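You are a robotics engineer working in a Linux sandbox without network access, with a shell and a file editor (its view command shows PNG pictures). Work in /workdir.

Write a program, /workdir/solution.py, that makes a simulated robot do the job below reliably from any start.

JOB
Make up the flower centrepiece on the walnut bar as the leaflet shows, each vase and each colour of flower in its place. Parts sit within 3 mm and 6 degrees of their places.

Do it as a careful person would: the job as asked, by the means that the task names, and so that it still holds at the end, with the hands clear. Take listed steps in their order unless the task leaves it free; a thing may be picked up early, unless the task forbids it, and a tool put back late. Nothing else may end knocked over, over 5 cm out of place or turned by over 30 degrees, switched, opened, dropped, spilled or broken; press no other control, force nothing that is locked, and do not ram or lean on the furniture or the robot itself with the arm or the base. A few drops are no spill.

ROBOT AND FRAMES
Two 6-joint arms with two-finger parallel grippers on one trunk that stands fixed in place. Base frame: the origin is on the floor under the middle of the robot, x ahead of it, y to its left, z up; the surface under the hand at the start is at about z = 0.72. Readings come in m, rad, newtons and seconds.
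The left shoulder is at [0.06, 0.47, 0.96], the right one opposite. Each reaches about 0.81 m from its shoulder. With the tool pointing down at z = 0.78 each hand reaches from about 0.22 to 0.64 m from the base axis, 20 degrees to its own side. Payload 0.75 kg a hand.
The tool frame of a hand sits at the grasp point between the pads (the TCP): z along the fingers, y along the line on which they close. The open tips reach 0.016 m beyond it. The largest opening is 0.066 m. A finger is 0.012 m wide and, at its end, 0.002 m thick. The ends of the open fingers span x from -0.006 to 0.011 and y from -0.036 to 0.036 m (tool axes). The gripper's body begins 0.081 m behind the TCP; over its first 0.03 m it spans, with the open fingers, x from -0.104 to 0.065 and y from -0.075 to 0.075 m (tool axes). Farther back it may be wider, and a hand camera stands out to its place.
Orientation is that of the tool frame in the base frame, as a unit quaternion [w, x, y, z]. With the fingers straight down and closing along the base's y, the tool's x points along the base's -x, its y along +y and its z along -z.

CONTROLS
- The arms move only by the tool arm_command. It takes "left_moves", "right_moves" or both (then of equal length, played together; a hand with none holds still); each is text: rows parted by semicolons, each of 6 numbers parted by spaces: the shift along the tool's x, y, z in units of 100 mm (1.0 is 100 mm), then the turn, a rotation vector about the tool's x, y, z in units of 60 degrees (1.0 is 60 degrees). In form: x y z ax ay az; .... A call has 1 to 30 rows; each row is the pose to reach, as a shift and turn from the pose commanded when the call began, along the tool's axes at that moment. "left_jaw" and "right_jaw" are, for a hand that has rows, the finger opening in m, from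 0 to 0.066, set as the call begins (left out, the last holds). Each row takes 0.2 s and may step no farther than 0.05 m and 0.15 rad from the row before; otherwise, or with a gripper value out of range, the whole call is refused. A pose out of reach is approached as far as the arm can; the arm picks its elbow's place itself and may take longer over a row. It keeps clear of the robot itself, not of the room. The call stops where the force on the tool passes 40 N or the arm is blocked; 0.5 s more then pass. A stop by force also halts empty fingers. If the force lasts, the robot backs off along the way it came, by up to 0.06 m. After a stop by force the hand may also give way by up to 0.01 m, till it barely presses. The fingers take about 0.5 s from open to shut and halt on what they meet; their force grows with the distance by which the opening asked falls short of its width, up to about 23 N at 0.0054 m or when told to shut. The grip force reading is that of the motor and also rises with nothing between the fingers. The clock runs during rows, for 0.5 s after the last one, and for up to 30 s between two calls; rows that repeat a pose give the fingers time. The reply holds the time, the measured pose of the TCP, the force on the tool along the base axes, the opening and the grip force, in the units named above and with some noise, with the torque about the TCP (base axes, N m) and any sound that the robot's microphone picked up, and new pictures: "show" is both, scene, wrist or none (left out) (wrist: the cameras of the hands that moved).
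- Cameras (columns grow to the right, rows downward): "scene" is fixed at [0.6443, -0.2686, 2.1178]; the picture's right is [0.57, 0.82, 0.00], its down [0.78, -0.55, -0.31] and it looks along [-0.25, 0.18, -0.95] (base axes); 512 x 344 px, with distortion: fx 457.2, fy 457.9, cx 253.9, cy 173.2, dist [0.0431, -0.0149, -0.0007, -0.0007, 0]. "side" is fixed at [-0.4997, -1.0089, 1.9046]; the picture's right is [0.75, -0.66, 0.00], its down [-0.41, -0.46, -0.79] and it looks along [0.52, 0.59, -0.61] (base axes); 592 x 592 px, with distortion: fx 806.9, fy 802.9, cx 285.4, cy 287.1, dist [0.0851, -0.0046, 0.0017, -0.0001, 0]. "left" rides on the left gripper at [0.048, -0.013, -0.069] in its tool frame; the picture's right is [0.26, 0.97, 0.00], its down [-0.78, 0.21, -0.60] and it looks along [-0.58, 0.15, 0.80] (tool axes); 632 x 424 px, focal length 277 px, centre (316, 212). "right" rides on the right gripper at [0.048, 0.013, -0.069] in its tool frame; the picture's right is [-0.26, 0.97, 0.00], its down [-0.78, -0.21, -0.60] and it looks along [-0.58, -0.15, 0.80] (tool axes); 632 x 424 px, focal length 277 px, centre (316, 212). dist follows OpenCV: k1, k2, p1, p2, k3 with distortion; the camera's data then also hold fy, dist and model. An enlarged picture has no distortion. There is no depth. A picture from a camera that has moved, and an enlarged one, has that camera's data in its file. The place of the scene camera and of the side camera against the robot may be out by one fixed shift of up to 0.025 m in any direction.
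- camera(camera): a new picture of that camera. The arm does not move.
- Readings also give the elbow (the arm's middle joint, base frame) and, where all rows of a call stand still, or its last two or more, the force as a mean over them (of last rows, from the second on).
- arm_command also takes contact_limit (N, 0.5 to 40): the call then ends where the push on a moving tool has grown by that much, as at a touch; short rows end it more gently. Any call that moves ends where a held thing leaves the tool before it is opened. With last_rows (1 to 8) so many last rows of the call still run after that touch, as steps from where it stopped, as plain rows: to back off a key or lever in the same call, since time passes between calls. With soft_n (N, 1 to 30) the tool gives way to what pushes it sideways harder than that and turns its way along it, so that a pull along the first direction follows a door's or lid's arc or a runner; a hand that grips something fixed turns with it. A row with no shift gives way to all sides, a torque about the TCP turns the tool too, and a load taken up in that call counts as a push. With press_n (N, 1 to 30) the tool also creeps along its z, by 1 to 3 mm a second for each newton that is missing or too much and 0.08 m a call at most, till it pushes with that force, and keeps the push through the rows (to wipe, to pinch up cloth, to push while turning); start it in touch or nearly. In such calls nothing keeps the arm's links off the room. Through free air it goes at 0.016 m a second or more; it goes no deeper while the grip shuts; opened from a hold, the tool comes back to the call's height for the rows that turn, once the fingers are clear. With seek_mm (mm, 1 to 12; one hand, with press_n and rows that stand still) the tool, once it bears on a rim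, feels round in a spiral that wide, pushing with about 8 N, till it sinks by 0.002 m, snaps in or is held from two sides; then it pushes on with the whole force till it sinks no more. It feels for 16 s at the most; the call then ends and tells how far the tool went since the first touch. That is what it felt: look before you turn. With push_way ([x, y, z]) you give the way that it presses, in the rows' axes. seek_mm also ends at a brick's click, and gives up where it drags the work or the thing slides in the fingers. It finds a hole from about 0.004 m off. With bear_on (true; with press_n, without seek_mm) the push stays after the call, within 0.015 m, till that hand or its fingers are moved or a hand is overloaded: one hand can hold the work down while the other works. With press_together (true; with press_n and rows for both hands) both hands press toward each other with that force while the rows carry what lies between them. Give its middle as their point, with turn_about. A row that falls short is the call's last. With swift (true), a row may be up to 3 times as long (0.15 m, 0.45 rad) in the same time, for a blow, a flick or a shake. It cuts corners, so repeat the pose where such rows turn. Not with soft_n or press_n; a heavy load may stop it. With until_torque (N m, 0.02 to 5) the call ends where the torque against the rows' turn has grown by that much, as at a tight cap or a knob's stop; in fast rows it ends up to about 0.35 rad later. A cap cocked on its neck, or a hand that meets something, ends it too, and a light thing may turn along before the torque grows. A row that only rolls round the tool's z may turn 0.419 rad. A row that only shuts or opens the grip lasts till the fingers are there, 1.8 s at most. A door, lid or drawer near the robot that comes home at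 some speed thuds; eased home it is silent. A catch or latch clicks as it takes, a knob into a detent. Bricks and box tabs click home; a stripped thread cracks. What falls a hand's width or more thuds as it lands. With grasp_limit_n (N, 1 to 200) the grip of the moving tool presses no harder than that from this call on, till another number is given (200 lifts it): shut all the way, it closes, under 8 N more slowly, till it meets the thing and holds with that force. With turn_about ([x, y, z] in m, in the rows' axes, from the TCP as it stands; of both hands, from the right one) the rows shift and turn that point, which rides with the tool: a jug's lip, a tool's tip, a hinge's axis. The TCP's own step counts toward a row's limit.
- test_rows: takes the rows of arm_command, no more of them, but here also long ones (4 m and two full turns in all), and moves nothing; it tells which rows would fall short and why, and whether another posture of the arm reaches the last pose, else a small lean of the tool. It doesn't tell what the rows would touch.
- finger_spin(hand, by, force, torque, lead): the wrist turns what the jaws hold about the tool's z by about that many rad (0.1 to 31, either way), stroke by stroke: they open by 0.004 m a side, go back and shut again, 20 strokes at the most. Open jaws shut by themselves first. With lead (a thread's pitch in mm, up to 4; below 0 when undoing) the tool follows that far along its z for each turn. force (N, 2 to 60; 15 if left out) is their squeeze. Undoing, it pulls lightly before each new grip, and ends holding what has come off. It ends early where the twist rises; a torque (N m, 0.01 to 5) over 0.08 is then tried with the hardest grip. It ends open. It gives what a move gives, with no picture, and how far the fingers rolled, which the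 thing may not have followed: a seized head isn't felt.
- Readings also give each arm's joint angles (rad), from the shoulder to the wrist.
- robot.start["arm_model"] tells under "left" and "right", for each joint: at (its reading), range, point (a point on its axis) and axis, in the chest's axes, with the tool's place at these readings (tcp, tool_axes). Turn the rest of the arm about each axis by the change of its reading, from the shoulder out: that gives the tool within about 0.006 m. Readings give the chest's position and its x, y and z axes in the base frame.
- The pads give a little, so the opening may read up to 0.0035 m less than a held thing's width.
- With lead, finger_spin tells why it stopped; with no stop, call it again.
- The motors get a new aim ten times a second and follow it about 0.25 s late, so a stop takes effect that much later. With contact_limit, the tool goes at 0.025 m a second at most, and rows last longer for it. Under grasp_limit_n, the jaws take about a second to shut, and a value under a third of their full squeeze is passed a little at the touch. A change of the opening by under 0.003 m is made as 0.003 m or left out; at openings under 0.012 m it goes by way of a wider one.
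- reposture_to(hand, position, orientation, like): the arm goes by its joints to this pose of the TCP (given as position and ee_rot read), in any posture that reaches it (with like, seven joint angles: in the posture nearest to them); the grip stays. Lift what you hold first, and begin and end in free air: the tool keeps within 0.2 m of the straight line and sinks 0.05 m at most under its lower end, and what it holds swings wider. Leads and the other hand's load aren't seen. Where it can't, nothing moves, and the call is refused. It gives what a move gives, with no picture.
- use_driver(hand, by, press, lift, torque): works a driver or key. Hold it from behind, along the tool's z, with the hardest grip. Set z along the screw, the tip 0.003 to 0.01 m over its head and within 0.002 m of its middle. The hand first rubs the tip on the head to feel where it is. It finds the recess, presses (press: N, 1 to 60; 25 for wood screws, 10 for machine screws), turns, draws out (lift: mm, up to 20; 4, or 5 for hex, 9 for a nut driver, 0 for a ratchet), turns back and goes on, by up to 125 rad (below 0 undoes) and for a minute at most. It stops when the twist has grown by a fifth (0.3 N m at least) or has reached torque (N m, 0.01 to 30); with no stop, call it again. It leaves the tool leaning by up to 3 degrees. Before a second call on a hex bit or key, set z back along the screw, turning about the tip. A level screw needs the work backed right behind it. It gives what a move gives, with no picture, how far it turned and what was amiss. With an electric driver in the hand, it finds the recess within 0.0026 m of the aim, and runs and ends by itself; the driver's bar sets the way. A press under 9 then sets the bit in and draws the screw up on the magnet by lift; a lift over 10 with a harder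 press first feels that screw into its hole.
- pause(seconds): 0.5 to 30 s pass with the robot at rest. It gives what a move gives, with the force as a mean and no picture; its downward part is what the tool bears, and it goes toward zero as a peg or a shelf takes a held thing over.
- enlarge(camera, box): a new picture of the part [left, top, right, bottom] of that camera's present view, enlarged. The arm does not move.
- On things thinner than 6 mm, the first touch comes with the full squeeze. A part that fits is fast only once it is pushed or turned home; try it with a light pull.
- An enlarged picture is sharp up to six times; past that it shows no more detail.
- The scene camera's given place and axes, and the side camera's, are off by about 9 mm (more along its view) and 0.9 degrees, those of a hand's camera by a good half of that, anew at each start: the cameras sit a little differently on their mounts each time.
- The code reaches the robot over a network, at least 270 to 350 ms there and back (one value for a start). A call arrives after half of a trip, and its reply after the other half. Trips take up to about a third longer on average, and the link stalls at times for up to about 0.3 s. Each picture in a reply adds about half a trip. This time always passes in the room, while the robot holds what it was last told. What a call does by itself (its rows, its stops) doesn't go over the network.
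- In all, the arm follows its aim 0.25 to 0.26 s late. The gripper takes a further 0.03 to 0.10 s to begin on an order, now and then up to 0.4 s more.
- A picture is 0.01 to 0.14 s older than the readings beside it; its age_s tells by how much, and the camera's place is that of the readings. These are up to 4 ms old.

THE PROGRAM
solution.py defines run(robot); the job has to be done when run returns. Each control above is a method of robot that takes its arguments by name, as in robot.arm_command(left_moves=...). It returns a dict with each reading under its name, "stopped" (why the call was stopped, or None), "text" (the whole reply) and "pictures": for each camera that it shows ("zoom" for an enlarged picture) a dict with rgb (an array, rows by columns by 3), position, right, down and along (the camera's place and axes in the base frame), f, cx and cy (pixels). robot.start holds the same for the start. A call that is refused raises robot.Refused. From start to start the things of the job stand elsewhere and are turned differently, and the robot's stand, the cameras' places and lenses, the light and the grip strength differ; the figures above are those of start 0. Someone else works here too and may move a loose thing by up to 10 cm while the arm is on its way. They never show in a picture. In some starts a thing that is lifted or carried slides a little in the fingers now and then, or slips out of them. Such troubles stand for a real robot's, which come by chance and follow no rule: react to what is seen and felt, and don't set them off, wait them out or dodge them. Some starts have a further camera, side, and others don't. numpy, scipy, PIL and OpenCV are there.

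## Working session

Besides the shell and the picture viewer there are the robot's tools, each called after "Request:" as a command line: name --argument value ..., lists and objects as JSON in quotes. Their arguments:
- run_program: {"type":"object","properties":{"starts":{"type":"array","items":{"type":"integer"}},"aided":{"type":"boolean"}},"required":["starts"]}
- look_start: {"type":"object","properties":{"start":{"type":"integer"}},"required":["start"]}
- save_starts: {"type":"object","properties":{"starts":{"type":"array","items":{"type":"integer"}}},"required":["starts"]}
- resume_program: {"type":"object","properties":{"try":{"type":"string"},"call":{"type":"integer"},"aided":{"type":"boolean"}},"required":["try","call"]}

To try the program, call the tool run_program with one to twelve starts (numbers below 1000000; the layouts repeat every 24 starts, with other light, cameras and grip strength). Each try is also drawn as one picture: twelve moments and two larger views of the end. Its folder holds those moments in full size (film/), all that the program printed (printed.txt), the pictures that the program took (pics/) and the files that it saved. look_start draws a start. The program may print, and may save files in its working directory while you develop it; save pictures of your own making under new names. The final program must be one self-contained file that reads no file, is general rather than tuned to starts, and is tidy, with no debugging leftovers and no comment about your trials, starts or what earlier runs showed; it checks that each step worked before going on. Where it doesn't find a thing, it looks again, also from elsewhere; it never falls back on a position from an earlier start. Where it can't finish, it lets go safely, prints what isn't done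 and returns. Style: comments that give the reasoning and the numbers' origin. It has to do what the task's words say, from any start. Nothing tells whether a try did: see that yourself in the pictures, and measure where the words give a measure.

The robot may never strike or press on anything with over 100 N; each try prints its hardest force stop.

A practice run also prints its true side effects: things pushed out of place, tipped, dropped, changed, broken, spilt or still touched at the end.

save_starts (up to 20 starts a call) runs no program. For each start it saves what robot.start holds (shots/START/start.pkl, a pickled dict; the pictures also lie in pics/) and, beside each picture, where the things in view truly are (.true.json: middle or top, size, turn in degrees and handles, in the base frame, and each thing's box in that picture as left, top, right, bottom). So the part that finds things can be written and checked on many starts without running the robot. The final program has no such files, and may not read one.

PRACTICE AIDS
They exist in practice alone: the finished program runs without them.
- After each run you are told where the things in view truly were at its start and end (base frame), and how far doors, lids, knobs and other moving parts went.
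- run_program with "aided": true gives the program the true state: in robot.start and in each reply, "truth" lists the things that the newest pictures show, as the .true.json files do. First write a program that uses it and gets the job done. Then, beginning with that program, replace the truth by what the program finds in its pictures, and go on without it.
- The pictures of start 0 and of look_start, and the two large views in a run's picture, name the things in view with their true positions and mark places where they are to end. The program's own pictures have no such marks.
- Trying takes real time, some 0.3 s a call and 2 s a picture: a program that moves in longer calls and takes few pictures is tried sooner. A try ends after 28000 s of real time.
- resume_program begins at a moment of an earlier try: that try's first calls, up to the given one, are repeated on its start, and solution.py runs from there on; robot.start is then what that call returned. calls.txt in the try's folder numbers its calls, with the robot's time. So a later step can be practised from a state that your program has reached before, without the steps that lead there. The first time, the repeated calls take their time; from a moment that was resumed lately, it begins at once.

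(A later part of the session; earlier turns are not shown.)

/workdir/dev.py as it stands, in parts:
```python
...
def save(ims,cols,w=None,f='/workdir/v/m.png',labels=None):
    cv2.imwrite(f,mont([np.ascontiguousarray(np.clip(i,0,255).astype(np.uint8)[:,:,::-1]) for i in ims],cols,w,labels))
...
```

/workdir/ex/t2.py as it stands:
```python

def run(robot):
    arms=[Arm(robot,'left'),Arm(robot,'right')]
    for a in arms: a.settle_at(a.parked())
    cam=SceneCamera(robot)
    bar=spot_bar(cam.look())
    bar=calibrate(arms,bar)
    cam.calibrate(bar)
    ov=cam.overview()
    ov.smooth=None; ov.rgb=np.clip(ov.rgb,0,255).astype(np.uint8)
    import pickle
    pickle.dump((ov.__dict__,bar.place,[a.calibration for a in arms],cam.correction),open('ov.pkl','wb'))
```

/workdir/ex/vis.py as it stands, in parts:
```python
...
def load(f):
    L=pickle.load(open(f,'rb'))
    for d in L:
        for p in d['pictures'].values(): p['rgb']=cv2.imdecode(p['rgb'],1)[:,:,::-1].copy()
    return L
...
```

```bash
cd /workdir && cat build.py dev.py harness.py mont.py ex/common.py ex/t3.py ex/t4.py ex/t5.py ex/f1.py; ls runs
```

```text
import glob,sys,re
src=''.join(open(f).read() for f in sorted(glob.glob('/workdir/src/[a-y]_*.py')))
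mode=sys.argv[1] if len(sys.argv)>1 else 'dev'
if mode=='final':
    src=''.join(l for l in src.splitlines(True) if not l.rstrip().endswith('#DBG'))
else:
    if len(sys.argv)>2: src+=open(sys.argv[2]).read()
    src+=open('/workdir/harness.py').read()
compile(src,'solution.py','exec')
open('/workdir/solution.py','w').write(src); print(len(src.splitlines()),'lines')
"""offline helpers: S=code() current sources; log(run); replay(run, upto)"""
import glob,pickle,cv2,numpy as np,types,sys,os
from mont import mont
def code(path=None,extra=None):
    src=open(path).read() if path else ''.join(open(f).read() for f in sorted(glob.glob('/workdir/src/[a-y]_*.py')))+(open(extra).read() if extra else '')+open('/workdir/harness.py').read()
    m=types.ModuleType('sol'); sys.modules['sol']=m; open('/tmp/sol_%d.py'%os.getpid(),'w').write(src); exec(compile(src,'/tmp/sol_%d.py'%os.getpid(),'exec'),m.__dict__); return m
def rundir(r): return sorted(glob.glob(f'/workdir/runs/*{r}'))[-1]
def log(r):
    out=[]; f=open(rundir(r)+'/log.pkl','rb')
    while True:
        try: out.append(pickle.load(f))
        except Exception: return out
def unpack(r):
    d=dict(r); d['pictures']={c:dict(p,rgb=cv2.imdecode(p['rgb'],1)) for c,p in r.get('pictures',{}).items()}; return d
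class Halt(BaseException): pass
class Replay:
    class Refused(Exception): pass
    def __init__(s,L,S,upto=10**9): s.L=L; s.i=0; s.start=unpack(L[0][2]); s.upto=upto; s.S=S
    def __getattr__(s,name):
        def call(**k):
            if s.i>=s.upto or s.i+1>=len(s.L): raise Halt()
            s.i+=1; n,a,r=s.L[s.i]; s.S._S['n']=s.i
            if n!=name: print('DIVERGED at',s.i,n,name); raise Halt()
            if 'refused' in r: raise s.Refused(r['refused'])
            return unpack(r)
        return call
def save(ims,cols,w=None,f='/workdir/v/m.png',labels=None):
    cv2.imwrite(f,mont([np.ascontiguousarray(np.clip(i,0,255).astype(np.uint8)[:,:,::-1]) for i in ims],cols,w,labels))
def draw(sight,x,im=None,k=1):
    view,thing=sight.model(x); im=cv2.resize(view.rgb,None,fx=k,fy=k,interpolation=cv2.INTER_CUBIC) if im is None else im
    px=view.project(thing.outline(view.eye).points); good=np.zeros(len(px),bool); good[np.where(sight.used)[0][abs(sight.misses(x))<1]]=True
    for p,g in zip(px[sight.shown],good[sight.shown]): cv2.circle(im,tuple(np.round((p+.5)*k-.5).astype(int)),1,(0,255,0) if g else (255,0,255),-1)
    return im


# ---- development harness (not part of the final program) ----
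import pickle as _pk, time as _tm, traceback as _tb
np.set_printoptions(precision=4, suppress=True, linewidth=200)
_S = {'n': 0, 'f': None, 't': 0}
def note(*a):
    s = '[%d %.0fs] ' % (_S['n'], _S['t']) + ' '.join(('%.4f' % x if isinstance(x, float) else str(x)) for x in a)
    if _S['f']: _S['f'].write(s + '\n'); _S['f'].flush()
    else: print(s)
def _pack(r):
    d = dict(r); d['pictures'] = {c: dict(p, rgb=cv2.imencode('.png', np.asarray(p['rgb']), [cv2.IMWRITE_PNG_COMPRESSION, 1])[1]) for c, p in (r.get('pictures') or {}).items()}
    return d
class _Logged:
    def __init__(s, robot):
        s.r = robot; s.start = robot.start; s.Refused = robot.Refused; s.f = open('log.pkl', 'wb'); _pk.dump(('start', {}, _pack(s.start)), s.f)
    def __getattr__(s, name):
        def call(**k):
            _S['n'] += 1
            try: r = getattr(s.r, name)(**k)
            except s.Refused as e:
                _pk.dump((name, k, {'refused': str(e)}), s.f); s.f.flush(); note('REFUSED', name, e); raise
            _S['t'] = r.get('time', _S['t']); _pk.dump((name, k, _pack(r)), s.f); s.f.flush(); return r
        return call
_run = run
def run(robot):
    _S['f'] = open('notes.txt', 'w'); t0 = _tm.time()
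    try: _run(_Logged(robot))
    except Exception:
        note(_tb.format_exc()); print('CRASH', _tb.format_exc()[-300:])
    note('END real %.0f s cpu %.0f s' % (_tm.time() - t0, _tm.process_time()))
import sys, cv2, numpy as np
def mont(ims, cols, w=None, labels=None):
    if w is None: w=max(i.shape[1] for i in ims)
    out=[]
    for k,i in enumerate(ims):
        s=w/i.shape[1]
        i=cv2.resize(i,(w,int(i.shape[0]*s)),interpolation=cv2.INTER_AREA if s<1 else cv2.INTER_CUBIC)
        if labels: cv2.putText(i,str(labels[k]),(5,18),0,0.6,(0,0,255),2)
        out.append(i)
    h=max(i.shape[0] for i in out)
    rows=(len(out)+cols-1)//cols
    M=np.zeros((rows*h,cols*w,3),np.uint8)
    for k,i in enumerate(out):
        M[k//cols*h:k//cols*h+i.shape[0],k%cols*w:k%cols*w+w]=i
    return M
if __name__=='__main__':
    out,cols,w=sys.argv[1],int(sys.argv[2]),int(sys.argv[3])
    fs=sys.argv[4:]
    cv2.imwrite(out,mont([cv2.imread(f) for f in fs],cols,w,[f.replace('pics/','').replace('.png','')[-28:] for f in fs]))

def setup(robot):
    w=Worker(robot); arms=w.arms
    for a in arms: a.settle_at(a.parked())
    w.bar=calibrate(arms,spot_bar(w.camera.look()))
    w.camera.calibrate(w.bar)
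    ov=w.camera.overview(w.bar)
    w.block=spot_block(ov,w.bar); w.leaflet=spot_leaflet(ov,w.bar); w.parts=spot_parts(ov,w.bar,w.block)
    ov.smooth=None; ov.rgb=np.clip(ov.rgb,0,255).astype(np.uint8)
    import pickle
    pickle.dump((ov.__dict__,w.bar.place,[a.calibration for a in arms],w.camera.correction),open('ov.pkl','wb'))
    note([p.colour or p.kind for p in w.parts])
    return w
def fetch(w,arm,kind,foot,pitch,done=()):
    best=(-9,)
    for g in grasps_for(arm,kind):
        m,h=g.best_heading(Part(kind,foot),.03,g.release,w.things())
        if m>0:
            for p in w.parts:
                if p.kind==kind and p not in done:
                    m2,h2=g.best_heading(p,.03,g.opening,w.things(p))
                    s=min(m,m2)-abs(g.pitch-np.radians(pitch))*2+g.height
                    if s>best[0] and m2>0: best=(s,g,p,h2,h)
    _,g,p,h2,h=best
    w.take(p,g,h2)
    return g,p,h

def run(robot):
    w=Worker(robot); arms=w.arms
    for a in arms: a.settle_at(a.parked())
    w.bar=calibrate(arms,spot_bar(w.camera.look()))
    w.camera.calibrate(w.bar)
    ov=w.camera.overview(w.bar)
    w.block=spot_block(ov,w.bar); w.leaflet=spot_leaflet(ov,w.bar); w.parts=spot_parts(ov,w.bar,w.block)
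    ov.smooth=None; ov.rgb=np.clip(ov.rgb,0,255).astype(np.uint8)
    import pickle
    pickle.dump((ov.__dict__,w.bar.place,[a.calibration for a in arms],w.camera.correction),open('ov.pkl','wb'))
    note([p.colour or p.kind for p in w.parts])
    arm=arms[0]; done=[]; pics=[]
    for k,kind in ((1,'tall'),(3,'tall'),(0,'short'),(2,'short'),(7,'cup')):
        best=(0,)
        for g in grasps_for(arm,kind):
            m,h=g.best_heading(Part(kind,w.bar.socket(k)-SOCKET_DEPTH*UP),.03,g.release,w.things())
            if m>0:
                for p in w.parts:
                    if p.kind==kind and p not in done:
                        m2,h2=g.best_heading(p,.03,g.opening,w.things(p))
                        s=min(m,m2)-.1*g.pitch
                        if s>best[0]: best=(s,g,p,h2,h)
        if best[0]==0: note('none',k); continue
        _,g,p,h2,h=best; done.append(p)
        w.take(p,g,h2)
        sock=w.bar.socket(k)
        q=arm.solve(*w.pose_for(arm,sock+HOVER*UP,h))
        obs=w.other(arm)
        w.travel(obs,w.viewpoint(obs,sock+ring(8)*.013+.006*UP,h+np.pi/2,w.things(p)+arm_solids(arm,q)))
        w.travel(arm,arm.solve(*w.pose_for(arm,sock+.02*UP,h)))
        def state(tag):
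            c=arm.carried(); note(tag,'foot',(1000*(c.foot-w.bar.socket(k))).round(2),'tilt',np.degrees(c.axis[:2]).round(1))
        arm.glide(*w.pose_for(arm,sock+HOVER*UP,h),.004)
        obs.look()
        for it in range(2):
            state('pre'); w.check_grip(arm,k); state('meas')
            pics.append([__import__('copy').copy(s) for s in w.last[0]] and None)
            m=arm.home_in(*w.pose_for(arm,w.bar.socket(k)+.003*UP,h),.0004,arm.grip.foot); state('home')
        for it in range(6):
            tcp,axes=arm.pose(); off=w.bar.socket(k)-arm.carried().foot
            arm.glide(tcp+off-.007*UP,axes,.002,learn=0); state('down')
            if arm.carried().foot[2]<BAR_TOP-.003: break
            w.check_grip(arm,k); state('meas')
            arm.glide(*w.pose_for(arm,w.bar.socket(k)+.002*UP,h),.002); state('up')
            arm.home_in(*w.pose_for(arm,w.bar.socket(k)+.002*UP,h),.0004,arm.grip.foot,4); state('home')
        else:
            note('FAILED',k); print('failed',k); break
        print(k,it,end='; ')
        tcp,axes=arm.pose(); arm.glide(tcp-.025*UP,axes,.003,learn=0); state('seat')
        tcp,axes=arm.pose(); arm.glide(tcp+.001*UP,axes,.003,learn=0); state('ease')
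        w.let_go(arm,g); w.bar.filled+=(k,); p.sunk=BAR_TOP-p.foot[2]
        seen=w.measure(p,[arm.look(),obs.look(p.foot+.05*UP,.15)],[.002,.002,.003,.02,.02],True)[0]
        note('END',k,1000*(seen.foot-w.bar.socket(k)),seen.axis); p.foot,p.axis=seen.foot,seen.axis
        w.travel(obs,obs.parked())

def setup(robot):
    w=Worker(robot); arms=w.arms
    for a in arms: a.settle_at(a.parked())
    w.bar=calibrate(arms,spot_bar(w.camera.look()))
    w.camera.calibrate(w.bar)
    ov=w.camera.overview(w.bar)
    w.block=spot_block(ov,w.bar); w.leaflet=spot_leaflet(ov,w.bar); w.parts=spot_parts(ov,w.bar,w.block)
    ov.smooth=None; ov.rgb=np.clip(ov.rgb,0,255).astype(np.uint8)
    import pickle
    pickle.dump((ov.__dict__,w.bar.place,[a.calibration for a in arms],w.camera.correction),open('ov.pkl','wb'))
    note([p.colour or p.kind for p in w.parts])
    return w
def fetch(w,arm,kind,foot,pitch,done=()):
    best=(-9,)
    for g in grasps_for(arm,kind):
        m,h=g.best_heading(Part(kind,foot),.03,g.release,w.things())
        if m>0:
            for p in w.parts:
                if p.kind==kind and p not in done:
                    m2,h2=g.best_heading(p,.03,g.opening,w.things(p))
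                    s=min(m,m2)-abs(g.pitch-np.radians(pitch))*2+g.height
                    if s>best[0] and m2>0: best=(s,g,p,h2,h)
    _,g,p,h2,h=best
    w.take(p,g,h2)
    return g,p,h
def run(robot):
    w=setup(robot); arm,obs=w.arms; k=1
    pitch=[0,30,55][int(abs(w.bar.place[2])*1e4)%3]
    g,p,h=fetch(w,arm,'tall',w.bar.socket(k)-SOCKET_DEPTH*UP,pitch)
    sock=w.bar.socket(k); q=arm.solve(*w.pose_for(arm,sock+HOVER*UP,h))
    w.travel(obs,w.viewpoint(obs,sock+ring(8)*.013+.006*UP,h+np.pi/2,w.things(p)+arm_solids(arm,q)))
    w.travel(arm,arm.solve(*w.pose_for(arm,sock+.02*UP,h)))
    obs.look(); rng=np.random.default_rng(1); res=[]
    def state(tag):
        c=arm.carried(); note(tag,'foot',(1000*(c.foot-w.bar.socket(k))).round(1),'tilt',np.degrees(c.axis[:2]).round(1))
    for it in range(16):
        arm.glide(*w.pose_for(arm,w.bar.socket(k)+.010*UP,h),.004)
        w.check_grip(arm,k); note('grip',1000*arm.grip.foot,np.degrees(arm.grip.axis),'bar',1000*w.bar.place)
        a=rng.uniform(0,7); off=.0015*np.array([np.cos(a),np.sin(a),0])
        arm.home_in(*w.pose_for(arm,w.bar.socket(k)+.007*UP+off,h),.001,arm.grip.foot,3); state('home')
        if it%2==0:
            tcp,axes=arm.pose()
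            try:
                r=arm.send([arm.aim]*2,press_n=5,seek_mm=5,push_way=(-UP@axes).tolist()); note('SEEK',r['text'][:300].replace('\n',' ') if it<4 else '')
            except Setback as e: note(e)
            state('seek'); arm.read(robot.pause(seconds=1)); state('after')
            arm.aim=arm.joints-arm.sag; arm.side_of_band[:]=0
        else:
            tcp,axes=w.pose_for(arm,w.bar.socket(k)+off,h)
            arm.glide(tcp-.003*UP,axes,.002,learn=0); state('down')
            s=np.linspace(0,1,58); rad=.003*np.sin(np.pi*s)**.7; ang=s*2*np.pi*5
            path=arm.solve(tcp+np.stack([rad*np.cos(ang),rad*np.sin(ang),-.006-.008*s],1),np.broadcast_to(axes,(58,3,3)))
            arm.follow(list(path[:29]),learn=0); state('spiral1')
            arm.follow(list(path[29:]),learn=0); state('spiral2')
        res.append(round(1000*(arm.carried().foot[2]-BAR_TOP)))
        tcp,axes=arm.pose(); arm.glide(tcp+(BAR_TOP+.015-arm.carried().foot[2])*UP,axes,.004); state('out')
    print(round(np.degrees(g.pitch)),res[::2],res[1::2])

def run(robot):
    import pickle
    arms=[Arm(robot,'left'),Arm(robot,'right')]; rng=np.random.default_rng(0); D=[]
    for a in arms: a.settle_at(a.parked())
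    for a,rad,pitch,off in ((arms[0],.62,.8,.3),(arms[1],.53,.2,0.)):
        az=-a.out*.9; q0=a.solve(a.shoulder+[rad*np.cos(az),rad*np.sin(az),-.05],tool_axes(az+off,pitch))
        a.follow(a.swing(a.q,q0)); base=a.aim.copy()
        E=np.eye(6); B=np.array([.006,.012,.009,.008,.005,.007])
        for name in ('slow','fast','dither','slow02','tiny'):
            for rep in range(14):
                d=rng.uniform(-.003,.003,6); m=np.ones(6)
                if name in('slow02','tiny'): m=np.array([1.,0,1,0,0,0])
                t=base+d*m; s=np.array([1,-1,1,1,1,1])*m
                if name in('slow','slow02'): rows=[t-s*(2*B+.008)*k for k in (1,1,1,.75,.5,.35,.25,.17,.1,.05,.02,0)]
                if name=='fast': rows=[t-s*(2*B+.008)*k for k in (1,1,1,0,0)]
                if name=='tiny': rows=[t-s*(2*B+.004)*k for k in (1,1,1,0,0)]
                if name=='dither': rows=[t+s*B*k*(-1)**(i//2) for i,k in enumerate(np.repeat(np.linspace(1.8,.5,14),2))]+[t]
                a.send(rows); r1=a.joints.copy()
                a.send([t-s*B*(name!='dither')]); r2=a.joints.copy()
                D.append((a.side,name,t,r1,r2))
        for rep in range(6):
            r=[a.joints.copy()]; t=a.aim.copy()
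            for k in (1,2,3,4):
                a.send([t+E[1]*(.008*k+.006*(j-2)/2) for j in range(3)]); r.append(a.joints.copy())
            a.send([t-E[1]*.02]*3+[t]); D.append((a.side,'sh',t,r,None))
        a.follow(a.swing(a.q,a.parked()))
    pickle.dump(D,open('D.pkl','wb'))
import sys; sys.path.insert(0,'/workdir')
import dev,numpy as np,glob
from scipy.spatial.transform import Rotation as Ro
S=dev.code(extra='/workdir/ex/t5.py')
class R: pass
def levers(q):
    e,w,t,_=S.links(q); c=(w*.45+t*.55); u=np.array([np.cos(q[0]),np.sin(q[0]),0])
    fore=S.unit(w-e); ax=S.turn(2,q[0])@S.turn(1,q[1]+q[2])@S.turn(2,q[3]); 
    return np.array([0,(c@u+e@u+w@u)/2,((c-e)@u+.6*(w-e)@u)/1.3,np.cross(c-w,-S.UP)@fore,np.cross(c-w,-S.UP)@ax[:,1],0])
allX=[]
for d in sorted(glob.glob('/workdir/runs/01[0-1]*')):
    L=dev.log(d.split('/')[-1]); r=R(); r.start=L[0][2]; A={s:S.Arm(r,s) for s in('left','right')}; aim={}; rows={s:[] for s in A}
    for n,k,rep in L[1:]:
        if n=='reposture_to':
            w,x,y,z=k['orientation']; aim[k['hand']]=(np.array(k['position']),Ro.from_quat([x,y,z,w]).as_matrix())
        if n=='arm_command':
            for s,a in A.items():
                if s+'_moves' in k:
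                    M=np.array([[float(v) for v in row.split()] for row in k[s+'_moves'].split(';')]); p,ax=aim[s]
                    Q=[a.solve(p+ax@m[:3]*.1,ax@S.from_rotvec(m[3:]*np.pi/3)) for m in M]; aim[s]=(p+ax@M[-1,:3]*.1,ax@S.from_rotvec(M[-1,3:]*np.pi/3))
                    a.read(rep)
                    if len(Q)>4 and abs(Q[-1]-Q[-2]).max()<.08: rows[s].append((a.joints-Q[-1],np.sign(Q[-1]-Q[-4])*(abs(Q[-1]-Q[-4])>.012),levers(Q[-1])))
    for s in A:
        E,D,G=map(np.array,zip(*rows[s])); allX.append((E,D,G))
E,D,G=[np.vstack(x) for x in zip(*allX)]
for j in range(6):
    m=D[:,j]!=0; X=np.c_[np.ones(m.sum()),G[m,j],-D[m,j],-D[m,j]*abs(G[m,j])]; c=np.linalg.lstsq(X,E[m,j],rcond=None)[0]
    print(j,m.sum(),'const,lever,band,band*lever',(1e3*c).round(1),'res',(1e3*(E[m,j]-X@c).std()).round(1),'lever range',G[m,j].min().round(2),G[m,j].max().round(2))
003_start9
004_start9
005_start33
006_start23
006_start8
007_start8
008_start1
008_start22
008_start7
008_start9
009_start1
009_start22
009_start7
010_start16
010_start2
010_start3
010_start5
011_start0
011_start1
011_start10
011_start17
011_start4
011_start6
012_start20
012_start8
013_start11
013_start12
013_start13
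013_start19
014_start14
014_start15
```

```bash
cd /workdir && ls runs/012_start8 runs/012_start8/film | head -50; cat runs/012_start8/notes.txt | cut -c1-220 | tail -60; ls shots/0 shots/0/pics
```

```text
runs/012_start8:
calls.txt
film
film.png
log.pkl
notes.txt
ov.pkl
pics
printed.txt
solution.py

runs/012_start8/film:
00_0s.png
01_17s.png
02_43s.png
03_64s.png
04_82s.png
05_102s.png
06_121s.png
07_151s.png
08_178s.png
09_213s.png
10_268s.png
11_318s.png
[61 144s] travel right 0.7800 0.0181
[62 151s] travel left 0.8700 0.0020
[65 158s] pre foot [-1.69  3.4   3.56] tilt [ 0.4 -0.7]
[68 161s] measure tall [(84, 103), (86, 90), (238, 243), (138, 143)] [ 0.1731  0.5887  0.7134 -2.888  10.5881  0.045  -0.2177  0.0376] [0.402  0.373  0.1584 2.4864 2.0453]
[68 161s] meas foot [-1.42  3.36  4.42] tilt [ 0.2 -0. ]
[76 170s] home foot [-0.56  0.65  0.35] tilt [0.3 0.1]
[76 170s] pre foot [-0.56  0.65  0.35] tilt [0.3 0.1]
[79 173s] measure tall [(99, 105), (68, 75), (231, 237), (134, 145)] [  0.4524  -0.3407  -0.4905 -10.9597   7.9137   0.3      0.1231  -0.5653] [0.4041 0.3741 0.2171 2.3183 1.8213]
[79 173s] meas foot [0.43 0.4  0.04] tilt [-0.4  0.4]
[87 182s] home foot [ 0.43 -1.62  3.94] tilt [-0.3 -0. ]
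[88 184s] down foot [ 2.99 -4.44 -0.67] tilt [-1.   0.7]
[91 187s] measure tall [(91, 93), (70, 76), (244, 250), (142, 152)] [ -0.5299   1.1842   0.082   18.7513 -31.1953   0.1     -0.0903  -0.0406] [0.401  0.3744 0.2091 2.5308 1.9159]
[91 187s] meas foot [ 1.29 -1.61 -0.68] tilt [ 0.1 -1. ]
[92 190s] up foot [-1.1   0.66 -3.64] tilt [ 0.2 -0.4]
[95 193s] home foot [-0.26 -0.25  1.75] tilt [-0.1  0.1]
[96 195s] down foot [-0.89  1.28 -3.3 ] tilt [-0.   0.2]
[97 198s] seat foot [  1.31  -1.54 -17.84] tilt [-0.4  0.7]
[98 199s] ease foot [  0.82  -0.66 -14.73] tilt [-0.2  0.6]
[103 206s] measure tall [(134, 137), (93, 104), (267, 270), (141, 144)] [-0.4426 -0.0061 -3.1621  3.8074 -8.4396 -0.0152  0.1539  0.2054] [0.563  0.5529 0.1501 2.3976 2.2343]
[103 206s] END 1 [  0.1812  -0.2242 -17.896 ] [0.0004 0.0016 1.    ]
[103 206s] travel right 0.7800 0.0028
[104 213s] travel left 0.8700 0.0119
[107 224s] measure tall [(122, 139)] [ 2.2725 -2.3052 -0.2316  0.4399  0.818   0.      0.      0.    ] [0.9244 0.9594 0.4349 1.8023 1.8626]
[107 224s] take tall left [ 45.     -56.4572] 0.0880 [ 2.2494 -0.3481 -0.2316]
[112 232s] shut 0.0005 0.0250
[113 234s] viewpoint right 0.8627
[113 234s] travel right 0.7800 0.0040
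[115 242s] travel left 0.9900 0.0105
[119 257s] pre foot [-2.76 -0.5   3.43] tilt [ 0.5 -0. ]
[122 259s] measure tall [(64, 70), (74, 91), (64, 65), (176, 184)] [  0.4221   0.396   -1.5849 -28.3623   9.5415   0.1417   0.0328   1.0024] [0.4229 0.3913 0.187  2.2966 3.1963]
[122 259s] meas foot [-0.92 -0.21  1.47] tilt [-1.1  0.5]
[130 269s] home foot [ 0.82 -0.07  3.16] tilt [0.  0.2]
[130 269s] pre foot [ 0.82 -0.07  3.16] tilt [0.  0.2]
[133 271s] measure tall [(69, 74), (78, 92), (56, 56), (175, 182)] [ 0.1725  0.1667  0.5975  0.0806 -0.1862 -0.0017  0.0842 -0.0845] [0.4229 0.3909 0.1897 2.2525 2.9104]
[133 271s] meas foot [ 0.89 -0.24  4.21] tilt [-0.   0.2]
[134 273s] home foot [-0.14  0.12  3.4 ] tilt [0.1 0.2]
[135 275s] down foot [ 0.65 -0.6  -3.1 ] tilt [-0.2  0.3]
[136 278s] seat foot [  2.56  -2.13 -16.71] tilt [-0.9  0.4]
[137 279s] ease foot [  2.28  -1.8  -16.43] tilt [-0.9  0.4]
[142 286s] measure tall [(126, 134), (95, 102), (107, 111), (166, 169)] [-1.3807  0.9227 -1.2659 12.5745 -5.7106 -0.01   -0.0553  0.1924] [0.5504 0.55   0.1274 2.3853 2.7221]
[142 286s] END 3 [  0.237   -0.5809 -17.7073] [-0.0029  0.0006  1.    ]
[142 286s] travel right 0.8400 0.0026
[144 295s] travel left 0.9000 0.0216
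[147 307s] measure short [(117, 134)] [ 1.2136 -2.2175 -0.5826 -0.5182 -0.0945  0.      0.      0.    ] [0.8421 0.9081 0.4435 1.7529 1.8863]
[147 307s] take short left [ 15.    -87.964] 0.0600 [ 1.233  -1.214  -0.5826]
[152 316s] shut 0.0009 0.0250
[153 317s] viewpoint right 0.8202
[153 317s] travel right 1.1100 -0.0107
[153 317s] Traceback (most recent call last):
  File "solution.py", line 1355, in run
    try: _run(_Logged(robot))
         ~~~~^^^^^^^^^^^^^^^^
  File "solution.py", line 1302, in run
    w.travel(obs,w.viewpoint(obs,sock+ring(8)*.013+.006*UP,h+np.pi/2,w.things(p)+arm_solids(arm,q)))
    ~~~~~~~~^^^^^^^^^^^^^^^^^^^^^^^^^^^^^^^^^^^^^^^^^^^^^^^^^^^^^^^^^^^^^^^^^^^^^^^^^^^^^^^^^^^^^^^^
  File "solution.py", line 1160, in travel
    raise Setback("no clear way for the %s arm" % arm.side)
<run_path>.Setback: no clear way for the right arm

[153 317s] END real 156 s cpu 19 s
shots/0:
pics
start.pkl

shots/0/pics:
000_left.json
000_left.png
000_left.true.json
000_right.json
000_right.png
000_right.true.json
000_scene.json
000_scene.png
000_scene.true.json
000_side.json
000_side.png
000_side.true.json
```

View /workdir/start0/pics/000_side.png

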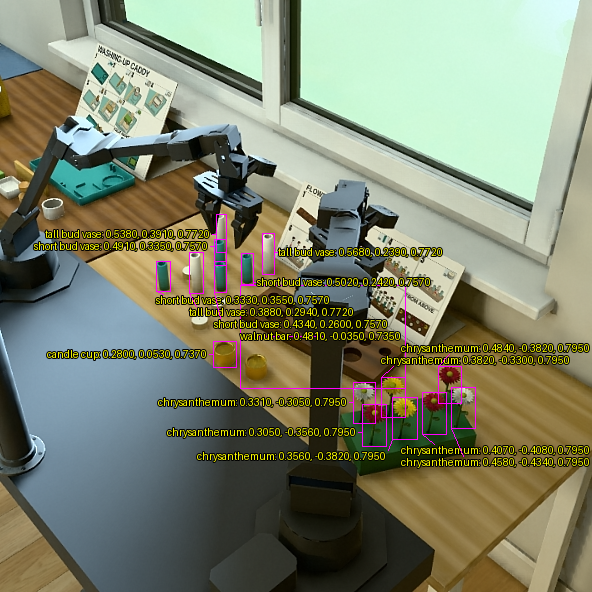

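```bash
cd /workdir && python3 - <<'E'
import json,pickle,numpy as np
for s in range(24):
    T=json.load(open(f'shots/{s}/pics/000_scene.true.json'))
    T=T if isinstance(T,list) else T.get('things',T)
    if s==0: print(T[0])
    d={}
    for t in T:
        d.setdefault(t['name'] if 'name' in t else t.get('what'),[]).append(t.get('middle',t.get('top')))
    st=pickle.load(open(f'shots/{s}/start.pkl','rb'))
    sh=np.add(st['chest position'],st['arm_model']['left']['point'][1])
    print(s,sh.round(2),' | '.join(f"{k[:9]} {np.min(v,0)[:2].round(2)}..{np.max(v,0)[:2].round(2)}" for k,v in d.items()))
E
```

```text
{'name': 'walnut bar', 'centre': [0.481, -0.035, 0.735], 'size': [0.37, 0.12, 0.03], 'yaw': -81.0, 'tilt': 0, 'foot_top_z': [0.72, 0.75], 'box': [219, 173, 333, 285]}Traceback (most recent call last):
  File "<stdin>", line 11, in <module>
  File "<stdin>", line 11, in <genexpr>
TypeError: 'NoneType' object is not subscriptable
```

```bash
cd /workdir && cat ex/p1.py ex/p2.py ex/p3.py ex/s2.py; python3 - <<'E'
import dev,numpy as np,pickle,glob
ims=[]
for d in sorted(glob.glob('runs/01[23]*'))[:6]:
    ov=pickle.load(open(d+'/ov.pkl','rb'))[0]; ims.append(ov['rgb'])
dev.save(ims,2,760)
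E
```

```text
import sys; sys.path.insert(0,'/workdir')
import dev,numpy as np,pickle,glob,cv2,time,json,collections
S=dev.code(extra='/workdir/ex/t2.py')
class R: pass
def world(n):
    r=R(); r.start=pickle.load(open(f'/workdir/shots/{n}/start.pkl','rb')); arms=[S.Arm(r,'left'),S.Arm(r,'right')]
    T=json.load(open(f'/workdir/shots/{n}/pics/000_scene.true.json'))['things']; tb=[t for t in T if 'bar' in t['name']][0]
    bar=S.Bar(*tb['centre'][:2],np.radians(tb['yaw'])); P=[]
    for t in T:
        k={'short':'short','tall ':'tall','chrys':'flower','candl':'cup'}.get(t['name'][:5])
        if k: P.append(S.Part(k,[*t['centre'][:2],.728 if k=='flower' else .72]))
    F=np.array([p.foot for p in P if p.kind=='flower']); yaw=np.radians([t['yaw'] for t in T if 'chry' in t['name']][0]); A=S.turn(2,yaw); G=F@A
    block=S.Box(A@((G.min(0)+G.max(0))/2)*[1,1,0]+[0,0,.74],A,[.06,.12,.02])
    return arms,bar,P,block
if __name__=='__main__':
  for n in map(int,sys.argv[1:]):
    arms,bar,P,block=world(n); t=time.time(); placed=[]; out=[]
    def best(part,rise,w,solids):
        o=[]
        for a in arms:
            m=[(g.best_heading(part,rise,getattr(g,w),solids)[0],np.degrees(g.pitch)) for g in S.grasps_for(a,part.kind)]
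            ok=[p for x,p in m if x>.25]; o.append('%s%.1f(%d-%d)'%(a.side[0],max(m)[0],min(ok),max(ok)) if ok else '%s%.1f'%(a.side[0],max(m)[0]) if max(m)[0]>0 else '')
        return ''.join(o) or 'NONE'
    for i in (1,3,5,0,2,4,6):
        p=S.Part('tall' if i%2 else 'short',bar.socket(i)-.018*S.UP); out.append('v%d:'%i+best(p,.03,'release',placed+[bar,block])); placed.append(p)
    V=dict(zip((1,3,5,0,2,4,6),placed))
    for i in (7,8,9):
        p=S.Part('cup',bar.socket(i)-.015*S.UP); out.append('c%d:'%i+best(p,.03,'release',placed+[bar,block])); placed.append(p)
    for i in (1,3,5,0,6,2,4):
        p=S.Part('flower',V[i].top-.035*S.UP); out.append('f%d:'%i+best(p,.045,'release',placed+[bar,block])); placed.append(p.at(p.foot-.02*S.UP,S.UP))
    print(n,bar.place[:2],' '.join(out),round(time.time()-t))
from p1 import *
for n in range(24):
    arms,bar,P,block=world(n)
    D=[[S.norm((bar.socket(i)-a.shoulder)[:2]) for i in range(10)] for a in arms]
    far=max(S.norm((p.foot-arms[0].shoulder)[:2]) for p in P if p.kind in('tall','short'))
    print(n,np.round(np.degrees(bar.place[2])),np.round(np.min(D,0)*100).astype(int),np.argmin(D,0),'farvase',round(far,2))
from p1 import *
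n,i=int(sys.argv[1]),int(sys.argv[2]); arms,bar,P,block=world(n)
placed=[S.Part('tall',bar.socket(k)-.018*S.UP) for k in (1,3,5)] if i%2==0 else []
p=S.Part('tall' if i%2 else 'short',bar.socket(i)-.018*S.UP)
for a in arms:
  for pitch in (55,65,72,80):
    g=S.Grasp(a,p.kind,S.GRASPS[p.kind][0][0],np.radians(pitch)); o=[]
    for h in range(-60,61,8):
        t,ax=g.pose(p.foot,bar.place[2]+np.pi/2+np.radians(h)); q=a.solve(t,ax)
        if q[2]>.25: o.append('%d:e%.2f w%.2f g%.0f'%(h,q[2],q[4],1000*S.clearance(a,q[None],g.release,placed+[bar])[0]))
    print(a.side,pitch,' | '.join(o))
import sys; sys.path.insert(0,'/workdir')
import dev,numpy as np,pickle,glob,cv2,time,json,collections
S=dev.code(extra='/workdir/ex/t2.py'); ims=[]
for f in sorted(glob.glob('/workdir/runs/%s*/ov.pkl'%sys.argv[1])):
    d,b,_,_=pickle.load(open(f,'rb')); v=S.View.__new__(S.View); v.__dict__=d; v.smooth=cv2.GaussianBlur(v.rgb.astype(np.float32),(0,0),.7)
    bar=S.Bar(*b); t=time.time(); B=S.spot_block(v,bar); P=S.spot_parts(v,bar,B); Lf=S.spot_leaflet(v,bar)
    n=int(f.split('start')[1].split('/')[0])%24
    T=json.load(open(f'/workdir/shots/{n}/pics/000_scene.true.json'))['things']; tb=[t for t in T if 'bar' in t['name']][0]
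    R=S.turn(2,b[2]-np.radians(tb['yaw'])); C=np.array([bar.top+R@(np.array(t['centre'])-tb['centre']) for t in T])
    err=[round(1000*np.min(S.norm(C[:,:2]-p.foot[:2]))) for p in P if p.kind in('tall','short','flower')]
    print(n,dict(collections.Counter(p.colour or p.kind for p in P)),err,B and B.half*2,Lf and (Lf.middle-bar.top).round(3),round(time.time()-t,1))
```

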